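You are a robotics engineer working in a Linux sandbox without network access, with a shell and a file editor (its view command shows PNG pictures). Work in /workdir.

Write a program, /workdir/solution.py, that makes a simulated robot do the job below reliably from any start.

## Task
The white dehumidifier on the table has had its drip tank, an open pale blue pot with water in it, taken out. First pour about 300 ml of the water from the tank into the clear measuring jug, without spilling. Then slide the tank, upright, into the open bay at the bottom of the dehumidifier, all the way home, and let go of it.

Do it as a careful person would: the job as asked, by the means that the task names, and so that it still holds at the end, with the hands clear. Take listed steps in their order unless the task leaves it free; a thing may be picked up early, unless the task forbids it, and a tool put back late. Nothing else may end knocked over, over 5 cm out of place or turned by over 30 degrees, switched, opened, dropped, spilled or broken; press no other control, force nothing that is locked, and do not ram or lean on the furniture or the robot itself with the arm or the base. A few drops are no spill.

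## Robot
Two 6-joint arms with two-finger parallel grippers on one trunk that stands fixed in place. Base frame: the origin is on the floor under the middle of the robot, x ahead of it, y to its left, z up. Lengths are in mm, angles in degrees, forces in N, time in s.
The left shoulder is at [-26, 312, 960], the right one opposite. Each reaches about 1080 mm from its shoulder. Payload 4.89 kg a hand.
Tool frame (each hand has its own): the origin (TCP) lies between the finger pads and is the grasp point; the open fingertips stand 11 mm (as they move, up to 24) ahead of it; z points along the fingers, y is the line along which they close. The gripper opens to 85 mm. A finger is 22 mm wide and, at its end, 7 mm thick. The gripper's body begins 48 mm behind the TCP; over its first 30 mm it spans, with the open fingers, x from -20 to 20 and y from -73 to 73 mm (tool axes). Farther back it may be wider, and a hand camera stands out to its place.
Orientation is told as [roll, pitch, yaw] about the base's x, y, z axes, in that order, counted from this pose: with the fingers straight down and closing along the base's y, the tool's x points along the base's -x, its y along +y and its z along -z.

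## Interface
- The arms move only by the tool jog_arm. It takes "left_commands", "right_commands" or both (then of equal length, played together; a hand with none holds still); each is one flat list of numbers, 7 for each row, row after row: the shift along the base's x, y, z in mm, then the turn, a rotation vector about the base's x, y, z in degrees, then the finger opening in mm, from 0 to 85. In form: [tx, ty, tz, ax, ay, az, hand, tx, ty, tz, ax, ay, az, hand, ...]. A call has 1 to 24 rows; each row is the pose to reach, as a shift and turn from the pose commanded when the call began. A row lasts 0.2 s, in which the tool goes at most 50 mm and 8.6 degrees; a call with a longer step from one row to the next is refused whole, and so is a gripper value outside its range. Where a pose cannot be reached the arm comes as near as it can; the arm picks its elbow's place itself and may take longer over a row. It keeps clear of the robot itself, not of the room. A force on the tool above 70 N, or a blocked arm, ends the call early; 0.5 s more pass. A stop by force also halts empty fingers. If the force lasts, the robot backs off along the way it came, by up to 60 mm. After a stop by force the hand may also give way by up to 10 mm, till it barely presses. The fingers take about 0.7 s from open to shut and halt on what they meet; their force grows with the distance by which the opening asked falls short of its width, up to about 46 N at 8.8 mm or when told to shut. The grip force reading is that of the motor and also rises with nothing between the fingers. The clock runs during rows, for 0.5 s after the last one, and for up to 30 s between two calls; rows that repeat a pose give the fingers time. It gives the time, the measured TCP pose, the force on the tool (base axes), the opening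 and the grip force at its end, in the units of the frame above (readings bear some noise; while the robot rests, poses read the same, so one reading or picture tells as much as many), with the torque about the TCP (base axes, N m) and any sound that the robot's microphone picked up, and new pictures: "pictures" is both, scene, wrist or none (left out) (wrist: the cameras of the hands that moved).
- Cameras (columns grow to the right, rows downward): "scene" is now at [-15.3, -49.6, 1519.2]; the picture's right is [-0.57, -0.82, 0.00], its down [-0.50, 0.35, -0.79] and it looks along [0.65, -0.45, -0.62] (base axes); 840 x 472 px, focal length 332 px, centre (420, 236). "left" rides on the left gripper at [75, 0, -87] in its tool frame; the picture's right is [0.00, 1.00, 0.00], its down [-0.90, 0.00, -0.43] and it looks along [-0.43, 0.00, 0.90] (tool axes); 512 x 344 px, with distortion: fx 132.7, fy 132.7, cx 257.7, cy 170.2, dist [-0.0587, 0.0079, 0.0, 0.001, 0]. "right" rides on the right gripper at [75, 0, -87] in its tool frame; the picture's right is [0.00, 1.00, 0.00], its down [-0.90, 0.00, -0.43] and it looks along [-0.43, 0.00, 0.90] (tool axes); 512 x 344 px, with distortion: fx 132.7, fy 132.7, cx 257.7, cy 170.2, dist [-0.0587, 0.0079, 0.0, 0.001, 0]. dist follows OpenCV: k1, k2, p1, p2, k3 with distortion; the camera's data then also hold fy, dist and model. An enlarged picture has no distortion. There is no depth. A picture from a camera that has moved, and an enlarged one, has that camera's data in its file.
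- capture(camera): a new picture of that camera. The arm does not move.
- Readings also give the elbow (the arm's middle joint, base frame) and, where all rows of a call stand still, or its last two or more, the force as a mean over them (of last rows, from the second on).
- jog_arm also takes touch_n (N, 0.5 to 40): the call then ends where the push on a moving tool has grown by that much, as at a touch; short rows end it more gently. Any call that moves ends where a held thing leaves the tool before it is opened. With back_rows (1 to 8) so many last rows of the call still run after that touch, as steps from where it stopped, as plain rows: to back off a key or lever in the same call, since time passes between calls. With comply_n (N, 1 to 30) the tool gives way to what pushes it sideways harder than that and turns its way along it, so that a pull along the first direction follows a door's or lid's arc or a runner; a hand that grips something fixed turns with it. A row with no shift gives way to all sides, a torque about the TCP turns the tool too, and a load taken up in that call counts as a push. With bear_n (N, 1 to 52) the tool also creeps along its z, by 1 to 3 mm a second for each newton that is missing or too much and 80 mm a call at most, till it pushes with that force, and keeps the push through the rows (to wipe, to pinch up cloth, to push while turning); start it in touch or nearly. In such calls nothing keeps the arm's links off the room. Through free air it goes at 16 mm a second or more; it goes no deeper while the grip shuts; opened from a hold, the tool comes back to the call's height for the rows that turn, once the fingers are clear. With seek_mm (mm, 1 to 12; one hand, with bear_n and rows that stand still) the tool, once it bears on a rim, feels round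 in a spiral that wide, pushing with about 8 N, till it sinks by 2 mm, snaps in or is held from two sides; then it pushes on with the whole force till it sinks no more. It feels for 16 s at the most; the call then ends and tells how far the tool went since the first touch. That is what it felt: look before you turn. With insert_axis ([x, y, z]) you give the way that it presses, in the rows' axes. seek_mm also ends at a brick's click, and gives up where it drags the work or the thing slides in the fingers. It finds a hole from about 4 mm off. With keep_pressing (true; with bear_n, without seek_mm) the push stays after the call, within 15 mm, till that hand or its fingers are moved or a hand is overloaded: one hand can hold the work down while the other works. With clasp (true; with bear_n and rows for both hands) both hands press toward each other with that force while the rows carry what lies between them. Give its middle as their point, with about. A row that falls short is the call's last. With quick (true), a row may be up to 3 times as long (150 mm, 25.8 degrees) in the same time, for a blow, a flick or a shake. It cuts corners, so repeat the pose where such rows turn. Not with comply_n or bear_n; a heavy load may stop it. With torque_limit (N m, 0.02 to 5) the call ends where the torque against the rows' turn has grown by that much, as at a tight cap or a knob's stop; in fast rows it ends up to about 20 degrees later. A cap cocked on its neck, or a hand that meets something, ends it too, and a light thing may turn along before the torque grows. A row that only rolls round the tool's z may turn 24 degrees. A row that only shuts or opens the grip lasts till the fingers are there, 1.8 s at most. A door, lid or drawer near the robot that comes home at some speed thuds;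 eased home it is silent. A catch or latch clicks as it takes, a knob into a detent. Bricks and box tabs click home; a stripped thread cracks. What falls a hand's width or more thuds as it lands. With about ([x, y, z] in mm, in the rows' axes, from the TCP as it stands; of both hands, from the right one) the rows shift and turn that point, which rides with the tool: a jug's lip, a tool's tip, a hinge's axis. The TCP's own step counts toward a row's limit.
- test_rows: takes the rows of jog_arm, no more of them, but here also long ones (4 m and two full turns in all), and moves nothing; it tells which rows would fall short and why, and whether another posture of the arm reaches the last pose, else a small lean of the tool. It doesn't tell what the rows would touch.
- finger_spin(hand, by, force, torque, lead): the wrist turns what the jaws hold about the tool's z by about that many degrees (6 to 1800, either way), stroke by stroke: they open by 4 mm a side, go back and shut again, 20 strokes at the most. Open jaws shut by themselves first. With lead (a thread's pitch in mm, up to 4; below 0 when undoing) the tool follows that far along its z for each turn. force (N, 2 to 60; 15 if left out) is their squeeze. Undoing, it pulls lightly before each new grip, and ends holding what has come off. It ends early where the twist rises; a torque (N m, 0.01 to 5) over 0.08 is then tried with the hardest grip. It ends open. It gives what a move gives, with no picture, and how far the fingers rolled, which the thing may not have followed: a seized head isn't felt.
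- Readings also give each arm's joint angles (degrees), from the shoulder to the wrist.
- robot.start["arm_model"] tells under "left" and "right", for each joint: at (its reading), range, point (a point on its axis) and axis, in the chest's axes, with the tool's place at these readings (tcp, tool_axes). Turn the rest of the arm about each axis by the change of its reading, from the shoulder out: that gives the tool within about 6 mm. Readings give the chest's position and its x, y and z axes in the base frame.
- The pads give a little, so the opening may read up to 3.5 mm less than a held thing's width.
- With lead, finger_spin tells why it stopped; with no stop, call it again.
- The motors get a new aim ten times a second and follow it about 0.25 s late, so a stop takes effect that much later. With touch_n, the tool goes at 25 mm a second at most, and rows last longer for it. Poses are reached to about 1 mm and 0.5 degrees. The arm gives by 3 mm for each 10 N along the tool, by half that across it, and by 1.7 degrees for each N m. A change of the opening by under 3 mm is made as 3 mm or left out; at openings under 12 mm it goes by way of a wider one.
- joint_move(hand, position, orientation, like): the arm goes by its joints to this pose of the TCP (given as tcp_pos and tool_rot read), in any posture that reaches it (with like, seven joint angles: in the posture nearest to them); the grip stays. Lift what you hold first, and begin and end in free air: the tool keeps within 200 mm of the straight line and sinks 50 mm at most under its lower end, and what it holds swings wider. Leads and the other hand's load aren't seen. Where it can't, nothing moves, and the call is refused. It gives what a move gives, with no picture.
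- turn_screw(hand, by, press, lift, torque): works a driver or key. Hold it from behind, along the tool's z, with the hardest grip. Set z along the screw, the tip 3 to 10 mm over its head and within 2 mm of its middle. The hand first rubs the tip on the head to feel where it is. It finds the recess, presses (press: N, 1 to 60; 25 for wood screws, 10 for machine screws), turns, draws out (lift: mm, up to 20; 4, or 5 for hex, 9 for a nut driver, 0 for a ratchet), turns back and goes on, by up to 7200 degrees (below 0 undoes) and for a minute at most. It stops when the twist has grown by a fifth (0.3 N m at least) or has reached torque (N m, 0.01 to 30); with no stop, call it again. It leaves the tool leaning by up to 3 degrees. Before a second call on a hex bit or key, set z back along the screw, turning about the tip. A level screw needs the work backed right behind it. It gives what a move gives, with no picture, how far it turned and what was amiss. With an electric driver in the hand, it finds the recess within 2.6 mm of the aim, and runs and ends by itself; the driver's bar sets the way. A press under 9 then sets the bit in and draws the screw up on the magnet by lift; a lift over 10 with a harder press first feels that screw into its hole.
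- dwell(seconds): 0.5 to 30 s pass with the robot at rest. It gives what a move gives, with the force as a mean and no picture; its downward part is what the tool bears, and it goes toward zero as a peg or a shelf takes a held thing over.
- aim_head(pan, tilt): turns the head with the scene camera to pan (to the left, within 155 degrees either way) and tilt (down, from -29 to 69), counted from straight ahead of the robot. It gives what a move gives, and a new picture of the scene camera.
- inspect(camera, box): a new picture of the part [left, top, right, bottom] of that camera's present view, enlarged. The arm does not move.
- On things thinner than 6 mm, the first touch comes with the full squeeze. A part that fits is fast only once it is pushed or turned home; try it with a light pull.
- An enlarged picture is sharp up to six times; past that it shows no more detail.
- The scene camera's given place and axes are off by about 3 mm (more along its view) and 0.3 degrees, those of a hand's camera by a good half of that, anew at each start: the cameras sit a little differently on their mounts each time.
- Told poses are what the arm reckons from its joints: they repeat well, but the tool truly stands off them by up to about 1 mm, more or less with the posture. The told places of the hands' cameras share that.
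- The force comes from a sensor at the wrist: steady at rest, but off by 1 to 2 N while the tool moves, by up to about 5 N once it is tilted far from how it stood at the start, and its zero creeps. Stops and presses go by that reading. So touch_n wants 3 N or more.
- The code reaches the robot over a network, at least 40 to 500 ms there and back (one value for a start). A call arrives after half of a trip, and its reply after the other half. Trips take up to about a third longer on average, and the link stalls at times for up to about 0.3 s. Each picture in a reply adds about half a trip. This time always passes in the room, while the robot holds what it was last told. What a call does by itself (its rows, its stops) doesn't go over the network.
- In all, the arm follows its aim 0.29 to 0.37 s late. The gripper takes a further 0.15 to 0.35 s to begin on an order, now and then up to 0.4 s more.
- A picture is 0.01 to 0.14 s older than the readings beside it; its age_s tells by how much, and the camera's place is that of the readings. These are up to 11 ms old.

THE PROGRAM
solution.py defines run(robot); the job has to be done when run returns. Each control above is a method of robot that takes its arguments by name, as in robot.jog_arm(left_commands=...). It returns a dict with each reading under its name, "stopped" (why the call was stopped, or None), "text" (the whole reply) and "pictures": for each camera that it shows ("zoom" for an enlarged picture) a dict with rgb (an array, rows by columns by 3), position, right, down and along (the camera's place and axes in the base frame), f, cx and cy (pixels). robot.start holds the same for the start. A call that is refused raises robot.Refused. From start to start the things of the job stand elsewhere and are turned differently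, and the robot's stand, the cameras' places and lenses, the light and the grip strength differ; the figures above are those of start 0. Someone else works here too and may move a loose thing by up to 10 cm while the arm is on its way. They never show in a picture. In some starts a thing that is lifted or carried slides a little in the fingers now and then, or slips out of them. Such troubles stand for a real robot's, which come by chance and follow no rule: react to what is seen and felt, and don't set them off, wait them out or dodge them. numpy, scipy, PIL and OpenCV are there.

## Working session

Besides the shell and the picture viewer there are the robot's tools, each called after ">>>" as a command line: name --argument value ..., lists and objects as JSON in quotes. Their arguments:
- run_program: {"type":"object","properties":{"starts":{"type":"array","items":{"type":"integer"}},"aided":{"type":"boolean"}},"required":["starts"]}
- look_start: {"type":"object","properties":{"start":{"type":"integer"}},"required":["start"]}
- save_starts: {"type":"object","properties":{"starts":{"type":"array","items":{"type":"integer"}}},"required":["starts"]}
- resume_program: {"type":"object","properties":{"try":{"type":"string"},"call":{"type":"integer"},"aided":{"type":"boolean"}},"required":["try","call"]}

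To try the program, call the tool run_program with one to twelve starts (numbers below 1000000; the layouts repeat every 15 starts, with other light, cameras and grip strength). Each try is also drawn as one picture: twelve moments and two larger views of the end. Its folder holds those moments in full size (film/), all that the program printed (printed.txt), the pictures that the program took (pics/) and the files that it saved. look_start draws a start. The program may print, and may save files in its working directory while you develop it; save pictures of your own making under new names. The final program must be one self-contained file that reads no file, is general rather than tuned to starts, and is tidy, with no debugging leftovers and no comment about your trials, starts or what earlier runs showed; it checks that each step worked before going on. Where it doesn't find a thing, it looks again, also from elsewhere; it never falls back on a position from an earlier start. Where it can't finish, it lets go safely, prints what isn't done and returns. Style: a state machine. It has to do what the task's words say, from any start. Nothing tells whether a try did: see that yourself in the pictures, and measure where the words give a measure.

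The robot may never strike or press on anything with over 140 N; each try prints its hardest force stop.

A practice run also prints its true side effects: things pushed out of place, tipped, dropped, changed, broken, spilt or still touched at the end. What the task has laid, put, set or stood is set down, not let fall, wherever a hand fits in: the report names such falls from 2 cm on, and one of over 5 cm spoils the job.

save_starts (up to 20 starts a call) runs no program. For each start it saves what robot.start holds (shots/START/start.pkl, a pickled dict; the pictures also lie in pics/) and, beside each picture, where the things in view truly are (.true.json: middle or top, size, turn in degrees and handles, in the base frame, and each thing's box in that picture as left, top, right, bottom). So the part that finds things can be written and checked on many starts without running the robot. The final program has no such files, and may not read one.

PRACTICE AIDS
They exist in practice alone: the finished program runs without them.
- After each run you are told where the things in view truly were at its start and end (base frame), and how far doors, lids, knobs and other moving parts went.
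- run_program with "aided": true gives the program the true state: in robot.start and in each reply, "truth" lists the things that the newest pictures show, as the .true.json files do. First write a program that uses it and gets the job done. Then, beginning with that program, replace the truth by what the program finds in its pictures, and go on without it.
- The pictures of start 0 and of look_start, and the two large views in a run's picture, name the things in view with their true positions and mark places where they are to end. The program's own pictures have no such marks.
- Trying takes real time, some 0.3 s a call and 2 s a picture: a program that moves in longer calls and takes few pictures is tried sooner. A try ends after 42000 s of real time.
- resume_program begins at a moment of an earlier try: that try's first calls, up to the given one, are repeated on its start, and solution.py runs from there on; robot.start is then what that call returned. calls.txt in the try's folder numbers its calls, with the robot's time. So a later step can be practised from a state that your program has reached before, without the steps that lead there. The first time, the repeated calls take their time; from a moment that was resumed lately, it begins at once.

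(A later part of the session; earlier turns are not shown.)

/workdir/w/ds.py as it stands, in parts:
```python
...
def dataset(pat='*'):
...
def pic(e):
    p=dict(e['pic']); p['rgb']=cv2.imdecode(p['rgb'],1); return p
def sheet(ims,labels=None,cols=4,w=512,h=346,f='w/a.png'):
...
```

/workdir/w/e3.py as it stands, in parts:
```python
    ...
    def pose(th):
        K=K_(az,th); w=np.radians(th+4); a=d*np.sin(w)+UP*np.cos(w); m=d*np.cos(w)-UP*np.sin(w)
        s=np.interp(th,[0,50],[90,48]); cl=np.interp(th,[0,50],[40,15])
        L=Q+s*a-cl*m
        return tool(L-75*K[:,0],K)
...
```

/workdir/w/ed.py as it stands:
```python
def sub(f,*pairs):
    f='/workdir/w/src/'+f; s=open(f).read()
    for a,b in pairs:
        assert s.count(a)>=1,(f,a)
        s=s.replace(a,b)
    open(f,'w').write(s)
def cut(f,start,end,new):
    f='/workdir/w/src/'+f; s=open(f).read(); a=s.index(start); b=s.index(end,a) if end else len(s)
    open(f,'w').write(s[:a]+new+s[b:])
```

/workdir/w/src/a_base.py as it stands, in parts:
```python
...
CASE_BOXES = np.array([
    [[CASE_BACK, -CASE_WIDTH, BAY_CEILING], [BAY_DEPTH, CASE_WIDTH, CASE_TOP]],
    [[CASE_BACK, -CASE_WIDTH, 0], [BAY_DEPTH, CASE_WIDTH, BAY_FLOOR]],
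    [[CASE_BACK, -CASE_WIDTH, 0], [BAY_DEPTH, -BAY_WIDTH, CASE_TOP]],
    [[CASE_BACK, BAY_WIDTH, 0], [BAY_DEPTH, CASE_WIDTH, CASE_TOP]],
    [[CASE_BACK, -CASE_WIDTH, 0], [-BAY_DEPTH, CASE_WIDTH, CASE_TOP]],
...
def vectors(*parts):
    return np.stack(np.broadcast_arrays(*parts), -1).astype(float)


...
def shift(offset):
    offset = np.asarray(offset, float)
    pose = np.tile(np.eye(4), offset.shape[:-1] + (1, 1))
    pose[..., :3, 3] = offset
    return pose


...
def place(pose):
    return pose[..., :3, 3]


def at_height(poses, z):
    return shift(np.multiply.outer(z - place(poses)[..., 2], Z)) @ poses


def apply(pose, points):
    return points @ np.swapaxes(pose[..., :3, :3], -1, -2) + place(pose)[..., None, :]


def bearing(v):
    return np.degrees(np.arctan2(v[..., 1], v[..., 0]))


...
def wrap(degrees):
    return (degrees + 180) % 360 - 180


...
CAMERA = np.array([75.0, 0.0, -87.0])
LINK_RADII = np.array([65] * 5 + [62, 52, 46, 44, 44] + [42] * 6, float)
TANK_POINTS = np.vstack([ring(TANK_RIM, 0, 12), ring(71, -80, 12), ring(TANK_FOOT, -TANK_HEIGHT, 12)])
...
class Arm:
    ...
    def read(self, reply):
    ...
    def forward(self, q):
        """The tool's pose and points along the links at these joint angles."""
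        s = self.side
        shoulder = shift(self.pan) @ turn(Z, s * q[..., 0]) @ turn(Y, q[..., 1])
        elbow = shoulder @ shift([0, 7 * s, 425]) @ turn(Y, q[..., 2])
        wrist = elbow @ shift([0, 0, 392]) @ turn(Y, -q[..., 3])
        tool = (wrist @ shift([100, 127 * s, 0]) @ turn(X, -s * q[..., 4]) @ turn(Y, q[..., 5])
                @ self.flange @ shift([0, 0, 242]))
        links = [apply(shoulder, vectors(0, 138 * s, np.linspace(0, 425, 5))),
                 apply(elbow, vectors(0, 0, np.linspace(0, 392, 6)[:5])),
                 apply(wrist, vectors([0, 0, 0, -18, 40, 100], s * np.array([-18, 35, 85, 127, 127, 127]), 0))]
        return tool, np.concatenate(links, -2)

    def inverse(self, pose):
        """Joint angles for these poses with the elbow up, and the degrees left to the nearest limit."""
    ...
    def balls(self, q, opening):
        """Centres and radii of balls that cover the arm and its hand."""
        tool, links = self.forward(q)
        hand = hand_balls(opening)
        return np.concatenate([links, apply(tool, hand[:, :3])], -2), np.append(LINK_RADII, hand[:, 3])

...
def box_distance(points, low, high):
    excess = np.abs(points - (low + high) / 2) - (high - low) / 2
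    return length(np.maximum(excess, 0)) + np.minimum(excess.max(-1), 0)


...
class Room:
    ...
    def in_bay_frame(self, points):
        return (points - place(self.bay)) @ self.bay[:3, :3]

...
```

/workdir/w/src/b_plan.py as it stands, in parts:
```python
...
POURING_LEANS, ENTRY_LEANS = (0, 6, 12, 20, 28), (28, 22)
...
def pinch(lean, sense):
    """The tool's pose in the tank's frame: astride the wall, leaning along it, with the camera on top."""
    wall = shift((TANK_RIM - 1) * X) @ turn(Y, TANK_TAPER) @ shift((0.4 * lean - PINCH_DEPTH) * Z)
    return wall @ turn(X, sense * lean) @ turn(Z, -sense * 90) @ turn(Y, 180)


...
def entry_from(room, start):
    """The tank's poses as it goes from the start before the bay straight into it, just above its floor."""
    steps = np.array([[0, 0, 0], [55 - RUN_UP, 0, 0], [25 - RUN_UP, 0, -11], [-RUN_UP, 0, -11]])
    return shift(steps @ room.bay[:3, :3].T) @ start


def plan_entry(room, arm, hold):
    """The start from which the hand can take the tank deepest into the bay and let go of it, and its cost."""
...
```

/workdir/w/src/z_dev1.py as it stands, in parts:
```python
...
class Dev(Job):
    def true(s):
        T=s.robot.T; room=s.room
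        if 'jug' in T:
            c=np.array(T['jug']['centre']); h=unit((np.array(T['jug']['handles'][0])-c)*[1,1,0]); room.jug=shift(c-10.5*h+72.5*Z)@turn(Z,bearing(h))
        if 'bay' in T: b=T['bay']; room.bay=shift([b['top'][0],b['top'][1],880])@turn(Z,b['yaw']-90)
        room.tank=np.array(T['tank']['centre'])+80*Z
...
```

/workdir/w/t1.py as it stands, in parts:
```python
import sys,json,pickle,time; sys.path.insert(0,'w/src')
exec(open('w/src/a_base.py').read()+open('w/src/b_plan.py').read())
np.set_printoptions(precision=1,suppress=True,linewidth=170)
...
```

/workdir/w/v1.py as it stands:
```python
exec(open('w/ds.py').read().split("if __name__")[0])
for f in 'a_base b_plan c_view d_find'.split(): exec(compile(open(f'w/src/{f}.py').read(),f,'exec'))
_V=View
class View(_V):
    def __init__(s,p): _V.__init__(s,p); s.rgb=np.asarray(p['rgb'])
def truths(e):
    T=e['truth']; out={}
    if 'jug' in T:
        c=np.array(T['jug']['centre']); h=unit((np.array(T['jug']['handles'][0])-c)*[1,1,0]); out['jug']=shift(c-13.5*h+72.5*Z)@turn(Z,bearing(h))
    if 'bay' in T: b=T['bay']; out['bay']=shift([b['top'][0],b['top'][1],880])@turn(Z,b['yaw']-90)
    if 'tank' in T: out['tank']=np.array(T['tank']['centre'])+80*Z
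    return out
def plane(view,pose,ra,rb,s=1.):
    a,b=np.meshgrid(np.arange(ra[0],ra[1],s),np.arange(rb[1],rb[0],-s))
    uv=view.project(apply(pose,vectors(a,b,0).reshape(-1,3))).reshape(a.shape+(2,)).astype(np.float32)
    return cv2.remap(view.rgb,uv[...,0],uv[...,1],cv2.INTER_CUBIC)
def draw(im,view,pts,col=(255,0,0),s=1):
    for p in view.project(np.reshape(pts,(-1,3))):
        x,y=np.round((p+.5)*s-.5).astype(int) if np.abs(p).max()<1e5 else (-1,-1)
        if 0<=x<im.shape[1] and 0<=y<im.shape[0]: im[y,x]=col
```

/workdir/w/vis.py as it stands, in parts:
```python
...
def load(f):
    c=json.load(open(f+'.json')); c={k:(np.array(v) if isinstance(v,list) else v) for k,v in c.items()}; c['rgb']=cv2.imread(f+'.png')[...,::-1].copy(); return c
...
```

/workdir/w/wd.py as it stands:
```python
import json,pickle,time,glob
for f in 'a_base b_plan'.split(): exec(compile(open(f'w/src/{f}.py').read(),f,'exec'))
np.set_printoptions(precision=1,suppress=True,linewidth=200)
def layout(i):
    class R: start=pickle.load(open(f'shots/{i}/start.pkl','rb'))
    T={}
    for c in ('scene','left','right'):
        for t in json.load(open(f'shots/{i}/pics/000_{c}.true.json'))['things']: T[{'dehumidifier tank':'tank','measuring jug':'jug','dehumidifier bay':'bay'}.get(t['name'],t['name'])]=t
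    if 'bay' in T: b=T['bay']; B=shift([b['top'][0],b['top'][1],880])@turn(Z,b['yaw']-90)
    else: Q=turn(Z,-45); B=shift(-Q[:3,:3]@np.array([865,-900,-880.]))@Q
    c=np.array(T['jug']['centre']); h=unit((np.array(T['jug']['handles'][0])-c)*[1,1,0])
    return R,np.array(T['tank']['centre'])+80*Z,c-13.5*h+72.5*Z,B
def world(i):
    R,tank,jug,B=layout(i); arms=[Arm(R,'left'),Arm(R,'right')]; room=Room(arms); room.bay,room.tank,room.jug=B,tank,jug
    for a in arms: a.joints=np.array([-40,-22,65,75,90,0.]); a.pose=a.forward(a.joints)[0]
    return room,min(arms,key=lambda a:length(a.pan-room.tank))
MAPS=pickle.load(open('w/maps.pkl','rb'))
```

>>> run_program --starts '[124,126,127,146,106,120,121,107]' --aided true

```text
start 124: the program ran to its end; ended at 537 s after 190 calls; force stops 0; side effects: none; picture: runs/024_start124/film.png
truly, at the start (base frame, mm): dehumidifier tank middle [801.0, -499.0, 960.0], turned 172.0 degrees; measuring jug middle [260.0, -650.0, 952.0], turned -116.0 degrees; dehumidifier bay top [930.0, -272.0, 910.0], turned -45.0 degrees
truly, at the end (base frame, mm): dehumidifier tank middle [941.0, -261.0, 990.0], turned -168.0 degrees; measuring jug middle [260.0, -650.0, 952.0], turned -116.0 degrees; dehumidifier fan middle [817.0, -286.0, 1270.0], turned to 0.0 degrees (shut 0.0, open 360.0); dehumidifier dial middle [926.0, -403.0, 1245.0], turned to 0.0 degrees (shut 0.0, open 120.0); dehumidifier middle [955.0, -247.0, 1130.0], turned -45.0 degrees
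truly, parts that move: dehumidifier fan turns from 0 (shut) to 360 (open) degrees: -0 at the start, -0 to -0 on the way, 0 at the end; dehumidifier dial turns from 0 (shut) to 120 (open) degrees: 0 at the start, 0 to 0 on the way, 0 at the end; laundry scale tare button slides from 0 (shut) to 2 (open) mm: -0 at the start, -0 to -0 on the way, -0 at the end; stain spray trigger turns from 0 (shut) to 20 (open) degrees: -0 at the start, -0 to -0 on the way, -0 at the end
pick: the tank has slid 26 mm in the fingers
pick: the tank has slid 26 mm in the fingers
pick: the tank has slid 18 mm in the fingers
c95 t283 measure fh10.01 sj.31/.31 w439 p0 lag1.6
c106 t318 pour fh23.36 fh28.83 tilt78.1
c114 t338 measure fh29.03 sj.36/.36 w439 p0 lag1.6
measure: the tank sits too low in the fingers for pouring
c137 t388 measure fh.04 sj.28/.28 w439 p0 lag1.6
c148 t423 pour fh14.73 fh15.75 tilt78.1
c156 t444 measure fh19.11 sj.33/.32 w139 p300 lag1.6
c184 t520 enter_bay fh-0.51 at [ 68.6   0.7 190. ] err [ 0.8 -1.4  0.6]
The jug holds about 300 ml.
The tank is home in the bay.

start 126: the program ran to its end; ended at 342 s after 113 calls; force stops 0; side effects: none; picture: runs/024_start126/film.png
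truly, at the start (base frame, mm): dehumidifier tank middle [695.0, -377.0, 960.0], turned 8.0 degrees; measuring jug middle [297.0, -668.0, 952.0], turned 132.0 degrees; dehumidifier bay top [930.0, -272.0, 910.0], turned -45.0 degrees
truly, at the end (base frame, mm): dehumidifier tank middle [940.0, -259.0, 990.0], turned 27.0 degrees; measuring jug middle [297.0, -668.0, 952.0], turned 132.0 degrees; dehumidifier fan middle [817.0, -286.0, 1270.0], turned to -0.0 degrees (shut 0.0, open 360.0); dehumidifier dial middle [926.0, -403.0, 1245.0], turned to 0.0 degrees (shut 0.0, open 120.0); dehumidifier middle [955.0, -247.0, 1130.0], turned -45.0 degrees
truly, parts that move: dehumidifier fan turns from 0 (shut) to 360 (open) degrees: -0 at the start, -0 to -0 on the way, -0 at the end; dehumidifier dial turns from 0 (shut) to 120 (open) degrees: 0 at the start, 0 to 0 on the way, 0 at the end; stain spray trigger turns from 0 (shut) to 20 (open) degrees: -0 at the start, -0 to -0 on the way, -0 at the end; laundry scale tare button slides from 0 (shut) to 2 (open) mm: -0 at the start, -0 to -0 on the way, -0 at the end
c41 t121 measure fh6.33 sj.34/.34 w448 p0 lag1.6
c52 t159 pour fh9.82 fh10.16 tilt77.6
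c60 t182 measure fh11.65 sj.35/.35 w448 p0 lag1.6
c71 t217 pour fh10.67 fh10.16 tilt77.6
c79 t240 measure fh16.67 sj.36/.36 w148 p300 lag1.6
c107 t324 enter_bay fh1.6 at [ 63.6  -1.4 190. ] err [ 1.7 -0.7 -0.6]
The jug holds about 300 ml.
The tank is home in the bay.

start 127: the program ran to its end; ended at 307 s after 119 calls; force stops 0; side effects: none; picture: runs/024_start127/film.png
truly, at the start (base frame, mm): dehumidifier tank middle [960.0, -390.0, 960.0], turned 160.0 degrees; measuring jug middle [444.0, -483.0, 952.0], turned 166.0 degrees; dehumidifier bay top [1071.0, -130.0, 910.0], turned -45.0 degrees
truly, at the end (base frame, mm): dehumidifier tank middle [1081.0, -119.0, 990.0], turned -158.0 degrees; measuring jug middle [444.0, -483.0, 952.0], turned 166.0 degrees; dehumidifier fan middle [958.0, -145.0, 1270.0], turned to 0.0 degrees (shut 0.0, open 360.0); dehumidifier dial middle [1067.0, -262.0, 1245.0], turned to 0.0 degrees (shut 0.0, open 120.0); dehumidifier middle [1096.0, -106.0, 1130.0], turned -45.0 degrees; lint roller middle [778.0, -551.0, 906.0], turned -45.0 degrees
truly, parts that move: dehumidifier fan turns from 0 (shut) to 360 (open) degrees: -0 at the start, -0 to -0 on the way, 0 at the end; dehumidifier dial turns from 0 (shut) to 120 (open) degrees: 0 at the start, 0 to 0 on the way, 0 at the end; stain spray trigger turns from 0 (shut) to 20 (open) degrees: -0 at the start, -0 to -0 on the way, -0 at the end; laundry scale tare button slides from 0 (shut) to 2 (open) mm: -0 at the start, -0 to -0 on the way, -0 at the end
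c42 t116 measure fh3.16 sj.39/.39 w523 p0 lag1.6
c55 t151 pour fh8.81 fh12.37 fh12.92 tilt74.4
c63 t172 measure fh14.56 sj.41/.41 w523 p0 lag1.6
c76 t206 pour fh17.2 fh16.29 fh16.37 tilt74.4
c84 t228 measure fh18.95 sj.43/.43 w223 p300 lag1.6
c113 t292 enter_bay fh1.4 at [ 65.8  -0.7 190. ] err [-1.7 -0.1 -2.2]
The jug holds about 300 ml.
The tank is home in the bay.

start 146: the program ran to its end; ended at 353 s after 119 calls; force stops 0; side effects: none; picture: runs/024_start146/film.png
truly, at the start (base frame, mm): dehumidifier tank middle [884.0, 510.0, 960.0], turned 14.0 degrees; measuring jug middle [721.0, 170.0, 952.0], turned 111.0 degrees; dehumidifier bay top [850.0, 865.0, 910.0], turned 0.0 degrees
truly, at the end (base frame, mm): dehumidifier tank middle [850.0, 881.0, 990.0], turned 77.0 degrees; measuring jug middle [721.0, 170.0, 952.0], turned 111.0 degrees; dehumidifier fan middle [781.0, 774.0, 1270.0], turned to 0.0 degrees (shut 0.0, open 360.0); dehumidifier middle [850.0, 899.0, 1130.0], turned 0.0 degrees
truly, parts that move: dehumidifier fan turns from 0 (shut) to 360 (open) degrees: -0 at the start, -0 to -0 on the way, 0 at the end; dehumidifier dial turns from 0 (shut) to 120 (open) degrees: 0 at the start, 0 to 0 on the way, 0 at the end; laundry scale tare button slides from 0 (shut) to 2 (open) mm: -0 at the start, -0 to -0 on the way, -0 at the end; stain spray trigger turns from 0 (shut) to 20 (open) degrees: -0 at the start, -0 to -0 on the way, -0 at the end
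c41 t121 measure fh5.62 sj.42/.42 w507 p0 lag1.6
c54 t162 pour fh5.48 fh6.61 fh9.92 tilt75.0
c62 t185 measure fh16.89 sj.46/.46 w507 p0 lag1.6
c75 t223 pour fh19.51 fh26.95 fh26.39 tilt75.0
c83 t247 measure fh31.92 sj.44/.44 w207 p300 lag1.6
.. c108 enter_bay t=321.7 {'the left forearm leant on something, up to 14 N': ''} 
.. c109 enter_bay t=323.3 {'the left forearm leant on something, up to 41 N': '', 'hardest press of base, trunk or arm so far': '36 N'} stopped in row 3 (left hand): the force on the tool changed by as much as was asked; the c
.. c110 enter_bay t=324.9 {'the left forearm leant on something, up to 45 N': '', 'hardest press of base, trunk or arm so far': '37 N'} 
.. c111 enter_bay t=326.3 {'the left forearm leant on something, up to 17 N': '', 'hardest press of base, trunk or arm so far': '37 N'} 
.. c112 enter_bay t=327.9 {'the left forearm leant on something, up to 5 N': '', 'hardest press of base, trunk or arm so far': '37 N'} 
.. c113 enter_bay t=333.8 {'hardest press of base, trunk or arm so far': '37 N'} 
c113 t334 enter_bay fh4.02 at [ 70.   9. 190.] err [ 0.  -7.6  4.4]
.. c114 push t=335.6 {'hardest press of base, trunk or arm so far': '37 N'} 
.. c115 push t=339.9 {'hardest press of base, trunk or arm so far': '37 N'} 
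.. c116 push t=346.7 {'hardest press of base, trunk or arm so far': '37 N'} stopped in row 24 (left hand): the force on the tool changed by as much as was asked; the 
.. c117 push t=349.3 {'hardest press of base, trunk or arm so far': '37 N'} 
.. c118 find_tank t=351.9 {'hardest press of base, trunk or arm so far': '37 N'} 
The jug holds about 300 ml.
The tank is home in the bay.

start 106: the program ran to its end; ended at 347 s after 136 calls; force stops 0; side effects: none; picture: runs/024_start106/film.png
truly, at the start (base frame, mm): dehumidifier tank middle [760.0, -368.0, 960.0], turned 51.0 degrees; measuring jug middle [404.0, -634.0, 952.0], turned 131.0 degrees; dehumidifier bay top [1071.0, -201.0, 910.0], turned -45.0 degrees
truly, at the end (base frame, mm): dehumidifier tank middle [1082.0, -190.0, 990.0], turned 72.0 degrees; measuring jug middle [404.0, -634.0, 952.0], turned 131.0 degrees; dehumidifier fan middle [958.0, -215.0, 1270.0], turned to 0.0 degrees (shut 0.0, open 360.0); dehumidifier dial middle [1067.0, -333.0, 1245.0], turned to 0.0 degrees (shut 0.0, open 120.0); dehumidifier middle [1096.0, -176.0, 1130.0], turned -45.0 degrees; lint roller middle [778.0, -622.0, 906.0], turned -45.0 degrees
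truly, parts that move: dehumidifier fan turns from 0 (shut) to 360 (open) degrees: -0 at the start, -0 to -0 on the way, 0 at the end; dehumidifier dial turns from 0 (shut) to 120 (open) degrees: 0 at the start, 0 to 0 on the way, 0 at the end; laundry scale tare button slides from 0 (shut) to 2 (open) mm: -0 at the start, -0 to -0 on the way, -0 at the end
c36 t87 measure fh40.65 w393 p0 lag1.6
measure: the tank has slid 40 mm in the fingers
c65 t150 measure fh-1.44 sj.45/.45 w357 p0 lag1.6
c76 t186 pour fh-1.77 fh-0.91 tilt82.5
c84 t208 measure fh3.35 sj.44/.44 w357 p0 lag1.6
c95 t242 pour fh2.06 fh15.38 tilt82.5
c103 t263 measure fh22.09 sj.45/.45 w57 p300 lag1.6
c130 t329 enter_bay fh-1.63 at [ 64.3   0.7 190. ] err [ 1.4 -1.1  1.5]
The jug holds about 300 ml.
The tank is home in the bay.

start 120: the program ran to its end; ended at 443 s after 161 calls; force stops 0; side effects: none; picture: runs/024_start120/film.png
truly, at the start (base frame, mm): dehumidifier tank middle [977.0, -317.0, 960.0], turned -38.0 degrees; measuring jug middle [490.0, -458.0, 952.0], turned 89.0 degrees; dehumidifier bay top [1071.0, -131.0, 910.0], turned -45.0 degrees
truly, at the end (base frame, mm): dehumidifier tank middle [1079.0, -118.0, 990.0], turned 21.0 degrees; measuring jug middle [490.0, -458.0, 952.0], turned 89.0 degrees; dehumidifier dial middle [1067.0, -262.0, 1245.0], turned to 0.0 degrees (shut 0.0, open 120.0); dehumidifier fan middle [958.0, -145.0, 1270.0], turned to -0.0 degrees (shut 0.0, open 360.0); dehumidifier middle [1096.0, -106.0, 1130.0], turned -45.0 degrees; lint roller middle [778.0, -552.0, 906.0], turned -45.0 degrees
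truly, parts that move: dehumidifier fan turns from 0 (shut) to 360 (open) degrees: -0 at the start, -0 to -0 on the way, -0 at the end; dehumidifier dial turns from 0 (shut) to 120 (open) degrees: 0 at the start, 0 to 0 on the way, 0 at the end; laundry scale tare button slides from 0 (shut) to 2 (open) mm: -0 at the start, -0 to -0 on the way, -0 at the end; stain spray trigger turns from 0 (shut) to 20 (open) degrees: -0 at the start, -0 to -0 on the way, -0 at the end
pick: the tank has slid 40 mm in the fingers
c54 t158 measure fh39.79 w466 p0 lag1.6
measure: the tank has slid 42 mm in the fingers
c83 t241 measure fh-5.3 sj.4/.4 w437 p0 lag1.6
c96 t277 pour fh.89 fh2.92 fh4.9 tilt78.1
c104 t297 measure fh5.04 sj.39/.39 w437 p0 lag1.6
c117 t331 pour fh5.81 fh5.83 fh6.25 tilt78.1
c125 t352 measure fh5.73 sj.39/.39 w137 p300 lag1.6
c155 t426 enter_bay fh-3.27 at [ 66.5  -4.2 190. ] err [-0.1  0.7 -1.3]
The jug holds about 300 ml.
The tank is home in the bay.

start 121: the program ran to its end; ended at 304 s after 117 calls; force stops 0; side effects: none; picture: runs/024_start121/film.png
truly, at the start (base frame, mm): dehumidifier tank middle [760.0, -368.0, 960.0], turned 51.0 degrees; measuring jug middle [403.0, -634.0, 952.0], turned 131.0 degrees; dehumidifier bay top [1071.0, -202.0, 910.0], turned -45.0 degrees
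truly, at the end (base frame, mm): dehumidifier tank middle [1083.0, -191.0, 990.0], turned 63.0 degrees; measuring jug middle [403.0, -634.0, 952.0], turned 131.0 degrees; dehumidifier fan middle [958.0, -216.0, 1270.0], turned to -0.0 degrees (shut 0.0, open 360.0); dehumidifier dial middle [1067.0, -333.0, 1245.0], turned to 0.0 degrees (shut 0.0, open 120.0); dehumidifier middle [1096.0, -177.0, 1130.0], turned -45.0 degrees; lint roller middle [778.0, -622.0, 906.0], turned -45.0 degrees
truly, parts that move: dehumidifier fan turns from 0 (shut) to 360 (open) degrees: -0 at the start, -0 to -0 on the way, -0 at the end; dehumidifier dial turns from 0 (shut) to 120 (open) degrees: 0 at the start, 0 to 0 on the way, 0 at the end; laundry scale tare button slides from 0 (shut) to 2 (open) mm: -0 at the start, -0 to -0 on the way, -0 at the end
c41 t107 measure fh1.53 sj.4/.4 w516 p0 lag1.6
c54 t143 pour fh1.52 fh1.68 fh1.44 tilt74.7
c62 t165 measure fh2.33 sj.41/.41 w516 p0 lag1.6
c75 t199 pour fh2.92 fh3.8 fh6.86 tilt74.7
c83 t220 measure fh24.43 sj.42/.42 w216 p300 lag1.6
c111 t287 enter_bay fh.18 at [ 64.3  -0.7 190. ] err [-0.8  0.2 -1.4]
The jug holds about 300 ml.
The tank is home in the bay.

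start 107: the program ran to its end; ended at 389 s after 139 calls; force stops 0; side effects: none; picture: runs/024_start107/film.png
truly, at the start (base frame, mm): dehumidifier tank middle [895.0, -360.0, 960.0], turned 34.0 degrees; measuring jug middle [535.0, -477.0, 952.0], turned -31.0 degrees; dehumidifier bay top [1071.0, -130.0, 910.0], turned -45.0 degrees; driver charger middle [-2518.0, 2262.0, 936.0], turned 45.0 degrees
truly, at the end (base frame, mm): dehumidifier tank middle [1083.0, -121.0, 990.0], turned 47.0 degrees; measuring jug middle [535.0, -477.0, 952.0], turned -31.0 degrees; driver charger middle [-2518.0, 2262.0, 936.0], turned 45.0 degrees; dehumidifier dial middle [1067.0, -262.0, 1245.0], turned to 0.0 degrees (shut 0.0, open 120.0); dehumidifier fan middle [958.0, -145.0, 1270.0], turned to 0.0 degrees (shut 0.0, open 360.0); dehumidifier middle [1096.0, -106.0, 1130.0], turned -45.0 degrees; lint roller middle [778.0, -551.0, 906.0], turned -45.0 degrees
truly, parts that move: dehumidifier fan turns from 0 (shut) to 360 (open) degrees: -0 at the start, -0 to -0 on the way, 0 at the end; dehumidifier dial turns from 0 (shut) to 120 (open) degrees: 0 at the start, 0 to 0 on the way, 0 at the end; stain spray trigger turns from 0 (shut) to 20 (open) degrees: -0 at the start, -0 to -0 on the way, -0 at the end; laundry scale tare button slides from 0 (shut) to 2 (open) mm: -0 at the start, -0 to -0 on the way, -0 at the end
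pick: the tank has slid 16 mm in the fingers
c60 t181 measure fh1.99 sj.43/.43 w517 p0 lag1.6
c73 t218 pour fh2.98 fh3.02 fh3.1 tilt74.6
c81 t240 measure fh5.53 sj.44/.44 w517 p0 lag1.6
c94 t274 pour fh7.83 fh19.89 fh25.15 tilt74.6
c102 t296 measure fh31.21 sj.48/.48 w217 p300 lag1.6
c133 t372 enter_bay fh1.17 at [ 68.6   2.1 190. ] err [-1.  -1.4  2.1]
The jug holds about 300 ml.
The tank is home in the bay.
```

```bash
cd /workdir && for d in runs/024_*; do mv $d/data.pkl data/024_${d##*start}.pkl; done; grep -nE '^(10[3-9]|11[0-4]) |~~ c1[01]|find_bay' runs/024_start146/log.txt | cut -c1-150 | tail -28; ls runs/024_start146/film; sed -n '106,113p' runs/024_start146/calls.txt | cut -c1-200; cat > w/t.py <<'E'
exec(open('w/wd.py').read())
d=pickle.load(open('data/024_146.pkl','rb')); e=[e for e in d if e['tag']=='enter_bay'][-1]
room,arm=world(11); B=room.bay; room.tank,room.jug,room.bay=e['room']
for a in room.arms: a.joints,a.opening,a.pose=e['joints'][a.name]
hold=e['hold']; st,c=plan_entry(room,arm,hold); P=entry_from(room,st)
print(room.in_bay_frame(place(P)),bearing(P[0,:3,0])-bearing(B[:3,0]),c,hold)
for p in P:
    q=arm.inverse(p@hold)[0]; pts,r=arm.balls(q,0); l=(pts-place(B))@B[:3,:3]
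    D=np.array([box_distance(l,a,b)-r for a,b in CASE_BOXES]); print(q,D.min(0)[5:16].round(),D.argmin(0)[5:16])
print(np.c_[l,r,D.min(0)][[5,6,7,8,9,10,11,12,13,14,15,-4]])
E
python3 w/t.py
```

```text
9:8 find_bay jog_arm t=18.2 real=5.5 None [1.5, 2.1, -0.6]
10:9 find_bay inspect t=None real=1.0 None None
11:10 find_bay jog_arm t=21.0 real=2.0 None [3.3, 2.6, -0.7]
12:11 find_bay inspect t=None real=0.8 None None
13:c11 t21 find_bay fc.66 err [2.5 2.2 4.7] 0.2
107:89 find_bay jog_arm t=266.5 real=6.3 None [2.2, 1.6, -0.8]
108:90 find_bay inspect t=None real=1.3 None None
109:91 find_bay jog_arm t=269.4 real=3.9 None [2.8, 2.5, -1.0]
110:92 find_bay inspect t=None real=1.0 None None
111:c92 t269 find_bay fc.61 err [2.3 1.9 4.4] 0.4
122:~~ c101 pick t=301.7 [ 2.   0.2 -4.2] tilt 0 0 op 40.1
124:103 pick jog_arm t=306.0 real=4.2 None [1.4, 1.4, -6.8]
125:104 pick capture t=None real=1.4 None None
127:105 enter_bay jog_arm t=311.6 real=8.7 None [1.4, 1.4, -6.3]
128:~~ c105 enter_bay t=311.6 [-0.2  7.  -5.8] tilt 4 0 op 6.5
129:106 enter_bay capture t=None real=1.1 None None
130:107 enter_bay jog_arm t=317.5 real=9.7 None [1.2, 0.7, -6.0]
131:108 enter_bay jog_arm t=321.7 real=8.5 None [1.7, 0.5, -6.1]
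132:109 enter_bay jog_arm t=323.3 real=5.0 stopped in row 3 (left hand): the force on the too [1.8, 0.4, -2.1]
133:110 enter_bay jog_arm t=324.9 real=5.3 None [1.2, 1.9, -0.2]
134:~~ c110 enter_bay t=324.9 [  0.3   7.6 -10.4] tilt 0 0 op 16.0
135:111 enter_bay jog_arm t=326.3 real=3.6 None [1.5, 1.8, 0.7]
136:~~ c111 enter_bay t=326.3 [ 3.1  7.8 -3.3] tilt 0 1 op 16.0
137:112 enter_bay jog_arm t=327.9 real=3.3 None [1.8, -2.9, -3.7]
138:113 enter_bay jog_arm t=333.8 real=10.9 None [1.2, 1.1, -0.2]
140:114 push jog_arm t=335.6 real=2.8 None [1.0, 1.4, -0.3]
00_0s.png
01_27s.png
02_74s.png
03_97s.png
04_116s.png
05_137s.png
06_162s.png
07_183s.png
08_219s.png
09_266s.png
10_306s.png
11_353s.png
106 312.0 s capture
107 317.5 s jog_arm
108 321.7 s jog_arm
109 323.3 s jog_arm
110 324.9 s jog_arm
111 326.3 s jog_arm
112 327.9 s jog_arm
113 333.8 s jog_arm
[[194.  -0. 208.]
 [124.  -0. 208.]
 [ 94.  -0. 197.]
 [ 69.  -0. 197.]] 12.436720552183274 175.08466925294846 [[  0.    1.   -0.   72.2]
 [  0.9   0.    0.5   0. ]
 [  0.5  -0.1  -0.9 -24.8]
 [  0.    0.    0.    1. ]]
[-22.3  32.9  69.3 130.3  88.  169.9] [427. 362. 293. 222. 151.  77. 113. 154. 198. 177. 157.] [5 5 5 5 5 5 5 5 5 5 5]
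[-27.5  35.3  65.4 128.5  85.6 165.3] [410. 343. 272. 197. 120.  44.  60.  94. 137. 112.  87.] [5 5 5 5 5 5 5 5 5 5 5]
[-29.6  36.9  64.3 128.9  84.6 163.5] [400. 333. 262. 187. 110.  35.  40.  68. 110.  83.  57.] [5 5 5 5 5 0 5 5 5 5 5]
[-31.3  38.1  62.2 127.9  83.8 161.9] [392. 325. 254. 179. 102.  31.  26.  47.  88.  60.  32.] [5 0 0 0 0 0 5 5 5 5 5]
[[ 314.8 -562.   414.2   62.   392.3]
 [ 274.7 -496.   400.1   52.   325.2]
 [ 234.7 -430.1  386.1   46.   254.1]
 [ 194.7 -364.2  372.    44.   179. ]
 [ 154.7 -298.2  357.9   44.   102. ]
 [  99.3 -241.7  343.8   42.    31.1]
 [ 144.6 -214.2  343.8   42.    26.3]
 [ 187.3 -188.2  343.8   42.    46.9]
 [ 231.5 -180.1  335.5   42.    88.1]
 [ 204.8 -136.1  362.3   42.    59.8]
 [ 177.2  -90.6  390.    42.    32.2]
 [ 179.8  -98.7  405.9   45.    31.8]]
```

View /workdir/runs/024_start146/film.png

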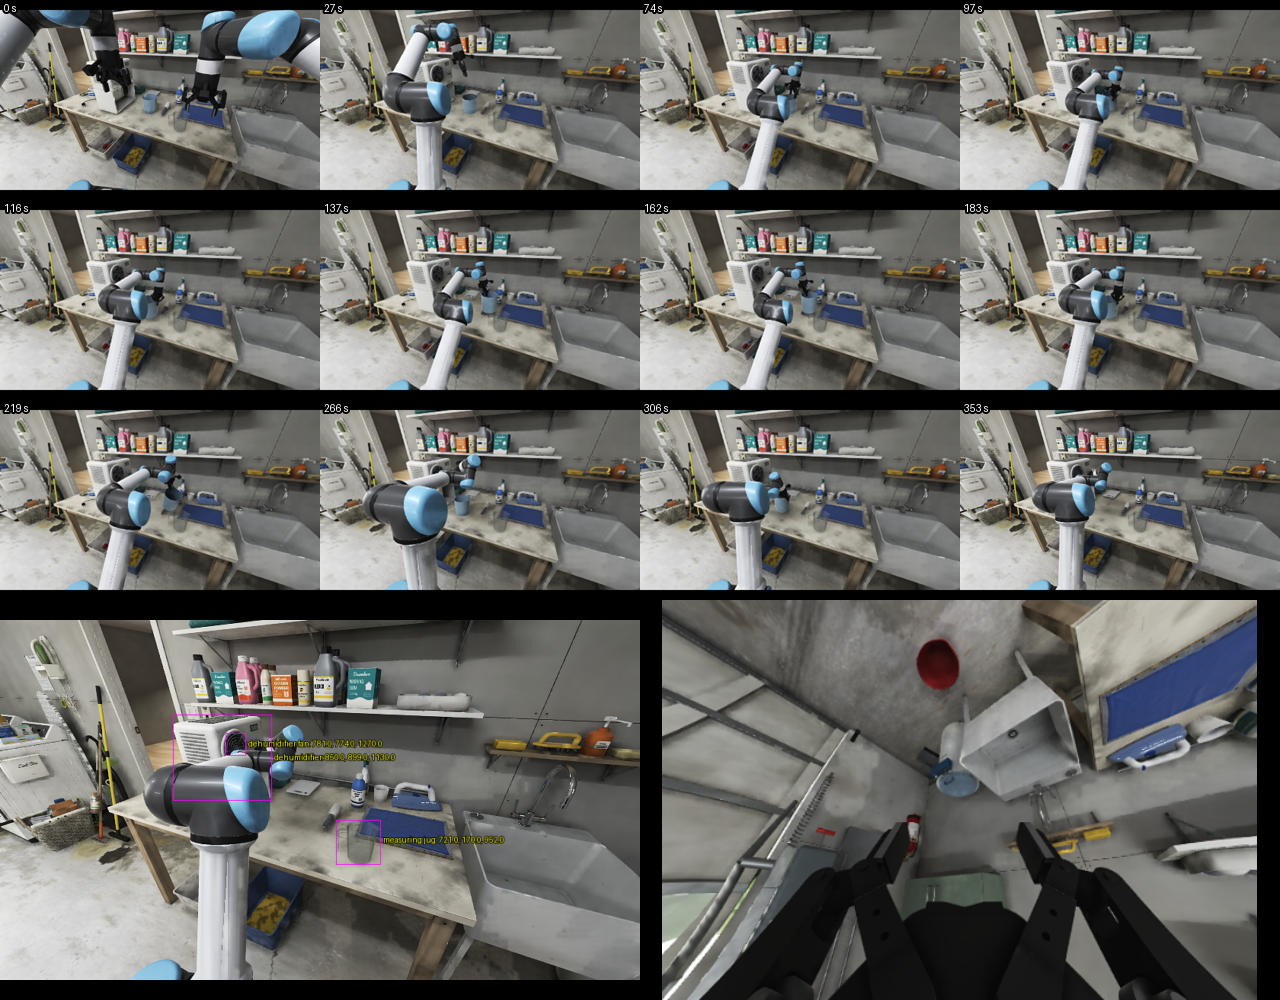

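```bash
cd /workdir && grep -c 'leant' runs/*/printed.txt | grep -v ':0'; grep -h 'leant' runs/0[01]*/printed.txt runs/02[0-3]*/printed.txt | cut -c1-160 | head; cat > w/t.py <<'E'
exec(open('w/wd.py').read())
for f in sorted(glob.glob('data/02[1-4]*.pkl')):
    n=int(f.split('_')[1][:-4]); d=pickle.load(open(f,'rb')); e=[e for e in d if e['tag']=='enter_bay']
    if not e or n%15 not in (9,11,13,4): continue
    e=e[-1]
    room,arm=world(n%15); B=room.bay; room.tank,room.jug,room.bay=e['room']
    for a in room.arms: a.joints,a.opening,a.pose=e['joints'][a.name]
    hold=e['hold']; T=arm.pose@np.linalg.inv(hold); p=at_height(shift(-125*room.bay[:3,0])@T,1070)
    q=arm.inverse(p@hold)[0]; pts,r=arm.balls(q,0); l=(pts-place(B))@B[:3,:3]
    D=np.array([box_distance(l,a,b)-r for a,b in CASE_BOXES]); print(f[5:-4],n%15,((place(p)-place(B))@B[:3,:3])[:2],q,D.min(0)[9:16].round(),l[10])
E
python3 w/t.py; python3 - <<'E'
import pickle
s=pickle.load(open('/workdir/shots/11/start.pkl','rb'))
print(s['arm_model']['left'])
E
```

```text
runs/024_start146/printed.txt:5
021_124 4 [64.7 -0.5] [  -5.1   30.1   77.1  135.    96.5 -162.1] [238. 206. 165. 127. 105.  72.  38.] [350.9 -52.7 331.6]
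021_129 9 [ 68.9 -49.5] [-99.9  20.1  91.6 138.1  80.8 156.5] [166. 101.  93. 104. 138.  95.  52.] [ 186.5 -276.6  334.6]
021_131 11 [75.5  1.2] [-31.   38.1  64.  129.6  84.  162. ] [104.  33.  29.  51.  92.  64.  37.] [ 102.9 -242.5  332.2]
021_133 13 [66.1  5.4] [-66.4  19.3  81.1  81.2  68.9  37.8] [222. 198. 151. 111.  84.  54.  27.] [354.8  56.5 410.2]
022_124 4 [65.6  0.4] [  -5.3   30.1   76.9  134.4   96.1 -161.8] [239. 207. 167. 128. 106.  73.  39.] [352.4 -51.2 332.8]
022_131 11 [75.1  1.7] [-31.1  38.2  63.7 129.2  83.7 161.8] [103.  32.  29.  50.  91.  63.  35.] [ 101.8 -242.3  333.1]
023_124 4 [65.5 -1. ] [  -5.2   30.    77.2  134.8   96.2 -162.2] [240. 207. 167. 128. 106.  73.  39.] [352.4 -52.5 332.1]
023_148 13 [64.6  2.2] [-66.   19.3  81.   80.9  69.3  38.2] [219. 195. 149. 109.  81.  51.  24.] [351.4  55.1 411.6]
024_124 4 [68.6 -1.4] [-12.4  45.2  40.7  69.3  67.3  45.9] [230. 199. 155. 117.  98.  60.  25.] [355.7  78.7 407.7]
024_146 11 [71.   2.9] [-31.3  38.5  63.5 129.8  83.8 161.7] [102.  32.  27.  47.  88.  60.  32.] [  99.3 -242.1  331.3]
{'at': [-26.38, -22.64, 0.0, 83.08, 60.4, 90.0, -26.36], 'range': [[-170.0, 170.0], [-95.0, 112.0], [0.0, 0.0], [2.0, 164.0], [-66.0, 273.0], [-170.0, 170.0], [-175.0, 175.0]], 'point': [[60.0, 420.0, 0.0], [121.3, 296.4, 0.0], [121.3, 296.4, 0.0], [-83.5, 341.0, 392.2], [222.0, 492.5, 585.6], [278.4, 378.7, 585.6], [368.0, 423.1, 485.6]], 'axis': [[0.0, 0.0, -1.0], [-0.4443, 0.8959, 0.0], [0.0, 0.0, 0.0], [-0.4443, 0.8959, 0.0], [0.4443, -0.8959, 0.0], [0.8959, 0.4443, -0.0007], [0.0007, 0.0002, 1.0]], 'slides': [False, False, False, False, False, False, False], 'tcp': [367.9, 423.1, 343.5], 'tool_axes': [[-1.0, -0.0002, 0.0007], [-0.0002, 1.0, -0.0002], [-0.0007, -0.0002, -1.0]]}
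```

```bash
cd /workdir && python3 - <<'E'
import json,glob
seen=set()
for f in glob.glob('shots/*/pics/*.true.json'):
  for t in json.load(open(f))['things']:
    if t['name'] not in seen and 'dehum' in t['name']: seen.add(t['name']); print(f,{k:v for k,v in t.items() if k!='box'})
E
cat > w/t.py <<'E'
exec(open('w/v1.py').read())
ims=[]
for k in ('024_146','021_129'):
  d=dataset(k)[k]
  for e in [e for e in d if e['tag']=='find_bay'][:2]:
    v=View(pic(e)); im=v.rgb.copy(); B=truths(e)['bay']
    for c in ((85,-170),(-155,-170),(85,170)):
        draw(im,v,apply(B,vectors(c[0],c[1],np.arange(0,500,2.))))
    ims.append(im)
sheet(ims,cols=2,w=840,h=570)
E
python3 w/t.py
```

```text
shots/3/pics/000_scene.true.json {'name': 'dehumidifier tank', 'centre': [889.0, -589.0, 960.0], 'size': [150.0, 146.0, 160.0], 'yaw': -92.0, 'tilt': 0, 'foot_top_z': [880.0, 1040.0]}
shots/3/pics/000_scene.true.json {'name': 'dehumidifier bay', 'top': [1071.0, -272.0, 910.0], 'size': [300.0, 170.0], 'yaw': -45.0}
shots/13/pics/000_scene.true.json {'name': 'dehumidifier fan', 'centre': [525.0, -780.0, 1270.0], 'moves': 'turns', 'axis': [-1.0, 0.0, 0.0], 'pivot': [525.0, -780.0, 1270.0], 'now': -0.0, 'shut_open': [0.0, 360.0]}
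shots/28/pics/000_scene.true.json {'name': 'dehumidifier dial', 'centre': [519.0, -940.0, 1245.0], 'handles': [[512.0, -940.0, 1245.0]], 'moves': 'turns', 'axis': [1.0, 0.0, 0.0], 'pivot': [530.0, -940.0, 1245.0], 'now': 0.0, 'shut_open': [0.0, 120.0]}
```

View /workdir/w/a.png

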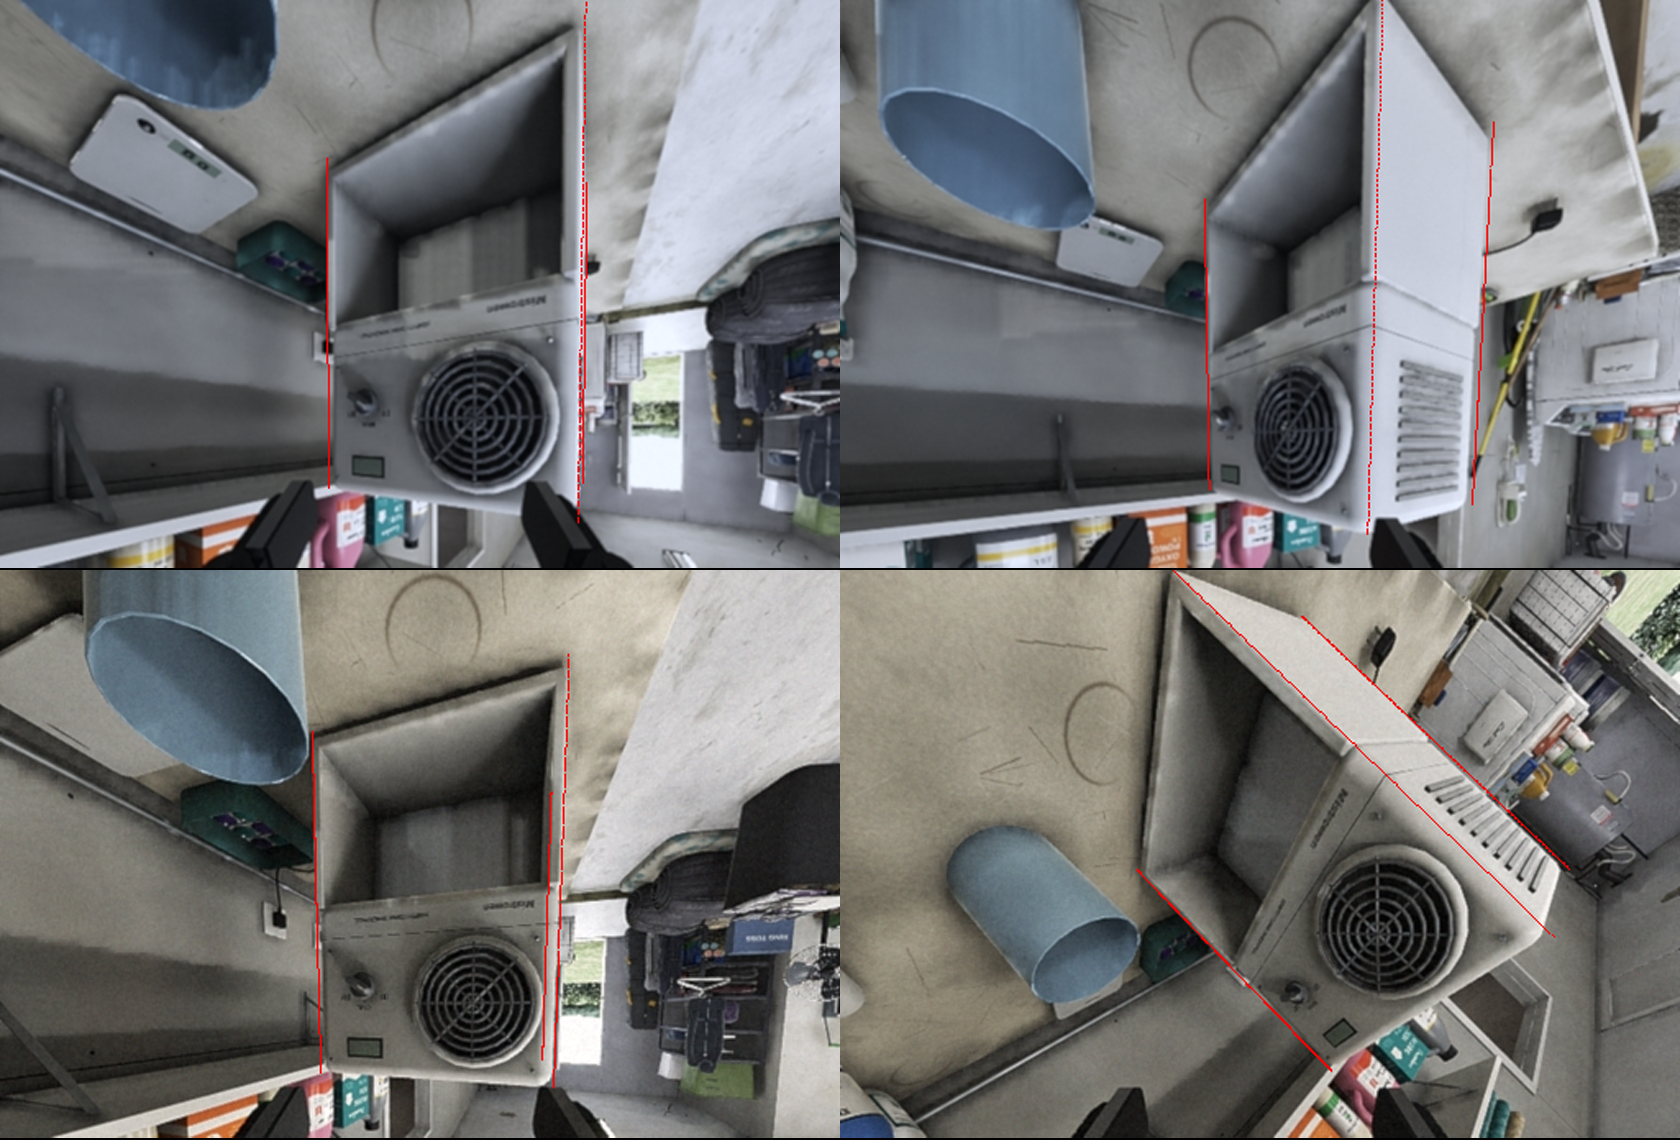

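```bash
cd /workdir && cat > w/t.py <<'E'
exec(open('w/ed.py').read())
sub('a_base.py',('[62, 52, 46, 44, 44] + [42] * 6','[62, 52, 46, 44, 50] + [66, 46, 44, 42, 42, 42]'),('np.array([-18, 35, 85,','np.array([0, 45, 85,'))
exec(open('w/wd.py').read())
for i in range(15):
    room,arm=world(i); s=''
    for lean in ENTRY_LEANS:
      for sense in (1,-1):
        try: st,c=plan_entry(room,arm,pinch(lean,sense)); l=room.in_bay_frame(place(st)); s+=f' | d{l[0]-125:.0f} a{l[1]:.0f} s{wrap(bearing(st[:3,0])-bearing(room.bay[:3,0])):.0f} c{c:.0f}'
        except Trouble: s+=' | -'
    print(i,s)
E
python3 w/t.py; cat w/f0.txt w/f1.txt | grep -E '^. 1[234]'
```

```text
0  | d63 a0 s30 c156 | - | d69 a-0 s21 c174 | -
1  | d63 a0 s27 c158 | - | d66 a0 s27 c169 | -
2  | d63 a0 s30 c156 | - | d69 a-0 s21 c174 | -
3  | d63 a0 s24 c160 | - | d66 a0 s24 c170 | -
4  | d63 a0 s21 c163 | d66 a0 s-18 c168 | d66 a0 s21 c172 | d69 a-15 s-18 c189
5  | d63 a0 s30 c156 | - | d69 a-0 s21 c174 | -
6  | d63 a0 s21 c163 | d66 a0 s-18 c168 | d66 a0 s21 c172 | d69 a-15 s-18 c189
7  | d63 a0 s30 c156 | - | d69 a-0 s21 c174 | -
8  | d63 a0 s30 c156 | - | d66 a0 s27 c169 | -
9  | d63 a0 s30 c156 | - | d66 a-0 s21 c173 | -
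10  | d63 a0 s27 c158 | d66 a-30 s-18 c182 | d66 a0 s27 c169 | d69 a-15 s-18 c189
11  | d66 a-30 s15 c184 | - | d69 a-45 s15 c198 | -
12  | d63 a0 s30 c156 | - | d69 a-0 s21 c174 | -
13  | d69 a-0 s9 c178 | d66 a-0 s-18 c168 | d69 a-45 s12 c200 | d69 a-15 s-18 c189
14  | d63 a0 s21 c163 | d66 a0 s-18 c168 | d66 a0 s21 c172 | d69 a-15 s-18 c189
0 12 t257 held125 cpu100 jug299 lean-0 aside0 lean28 OK 
0 13 t239 held110 cpu119 jug299 lean-6 aside0 lean-28 OK 
0 14 t240 held110 cpu384 jug299 lean12 aside0 lean-28 OK 
1 12 t286 held136 cpu129 jug299 lean28 aside0 measure: the tank sits too low in the fingers for pouring lean-0 lean28 OK 
1 13 t247 held109 cpu340 jug299 lean-0 aside15 lean-28 OK 
1 14 t327 held132 cpu197 jug299 lean0 pick: the tank has slid 25 mm in the fingers lean0 aside0 measure: the tank sits too low in the fingers for pouring lean-0 pour: the tank has slid 32 mm in the fingers lean-0 lean-28 OK 
```

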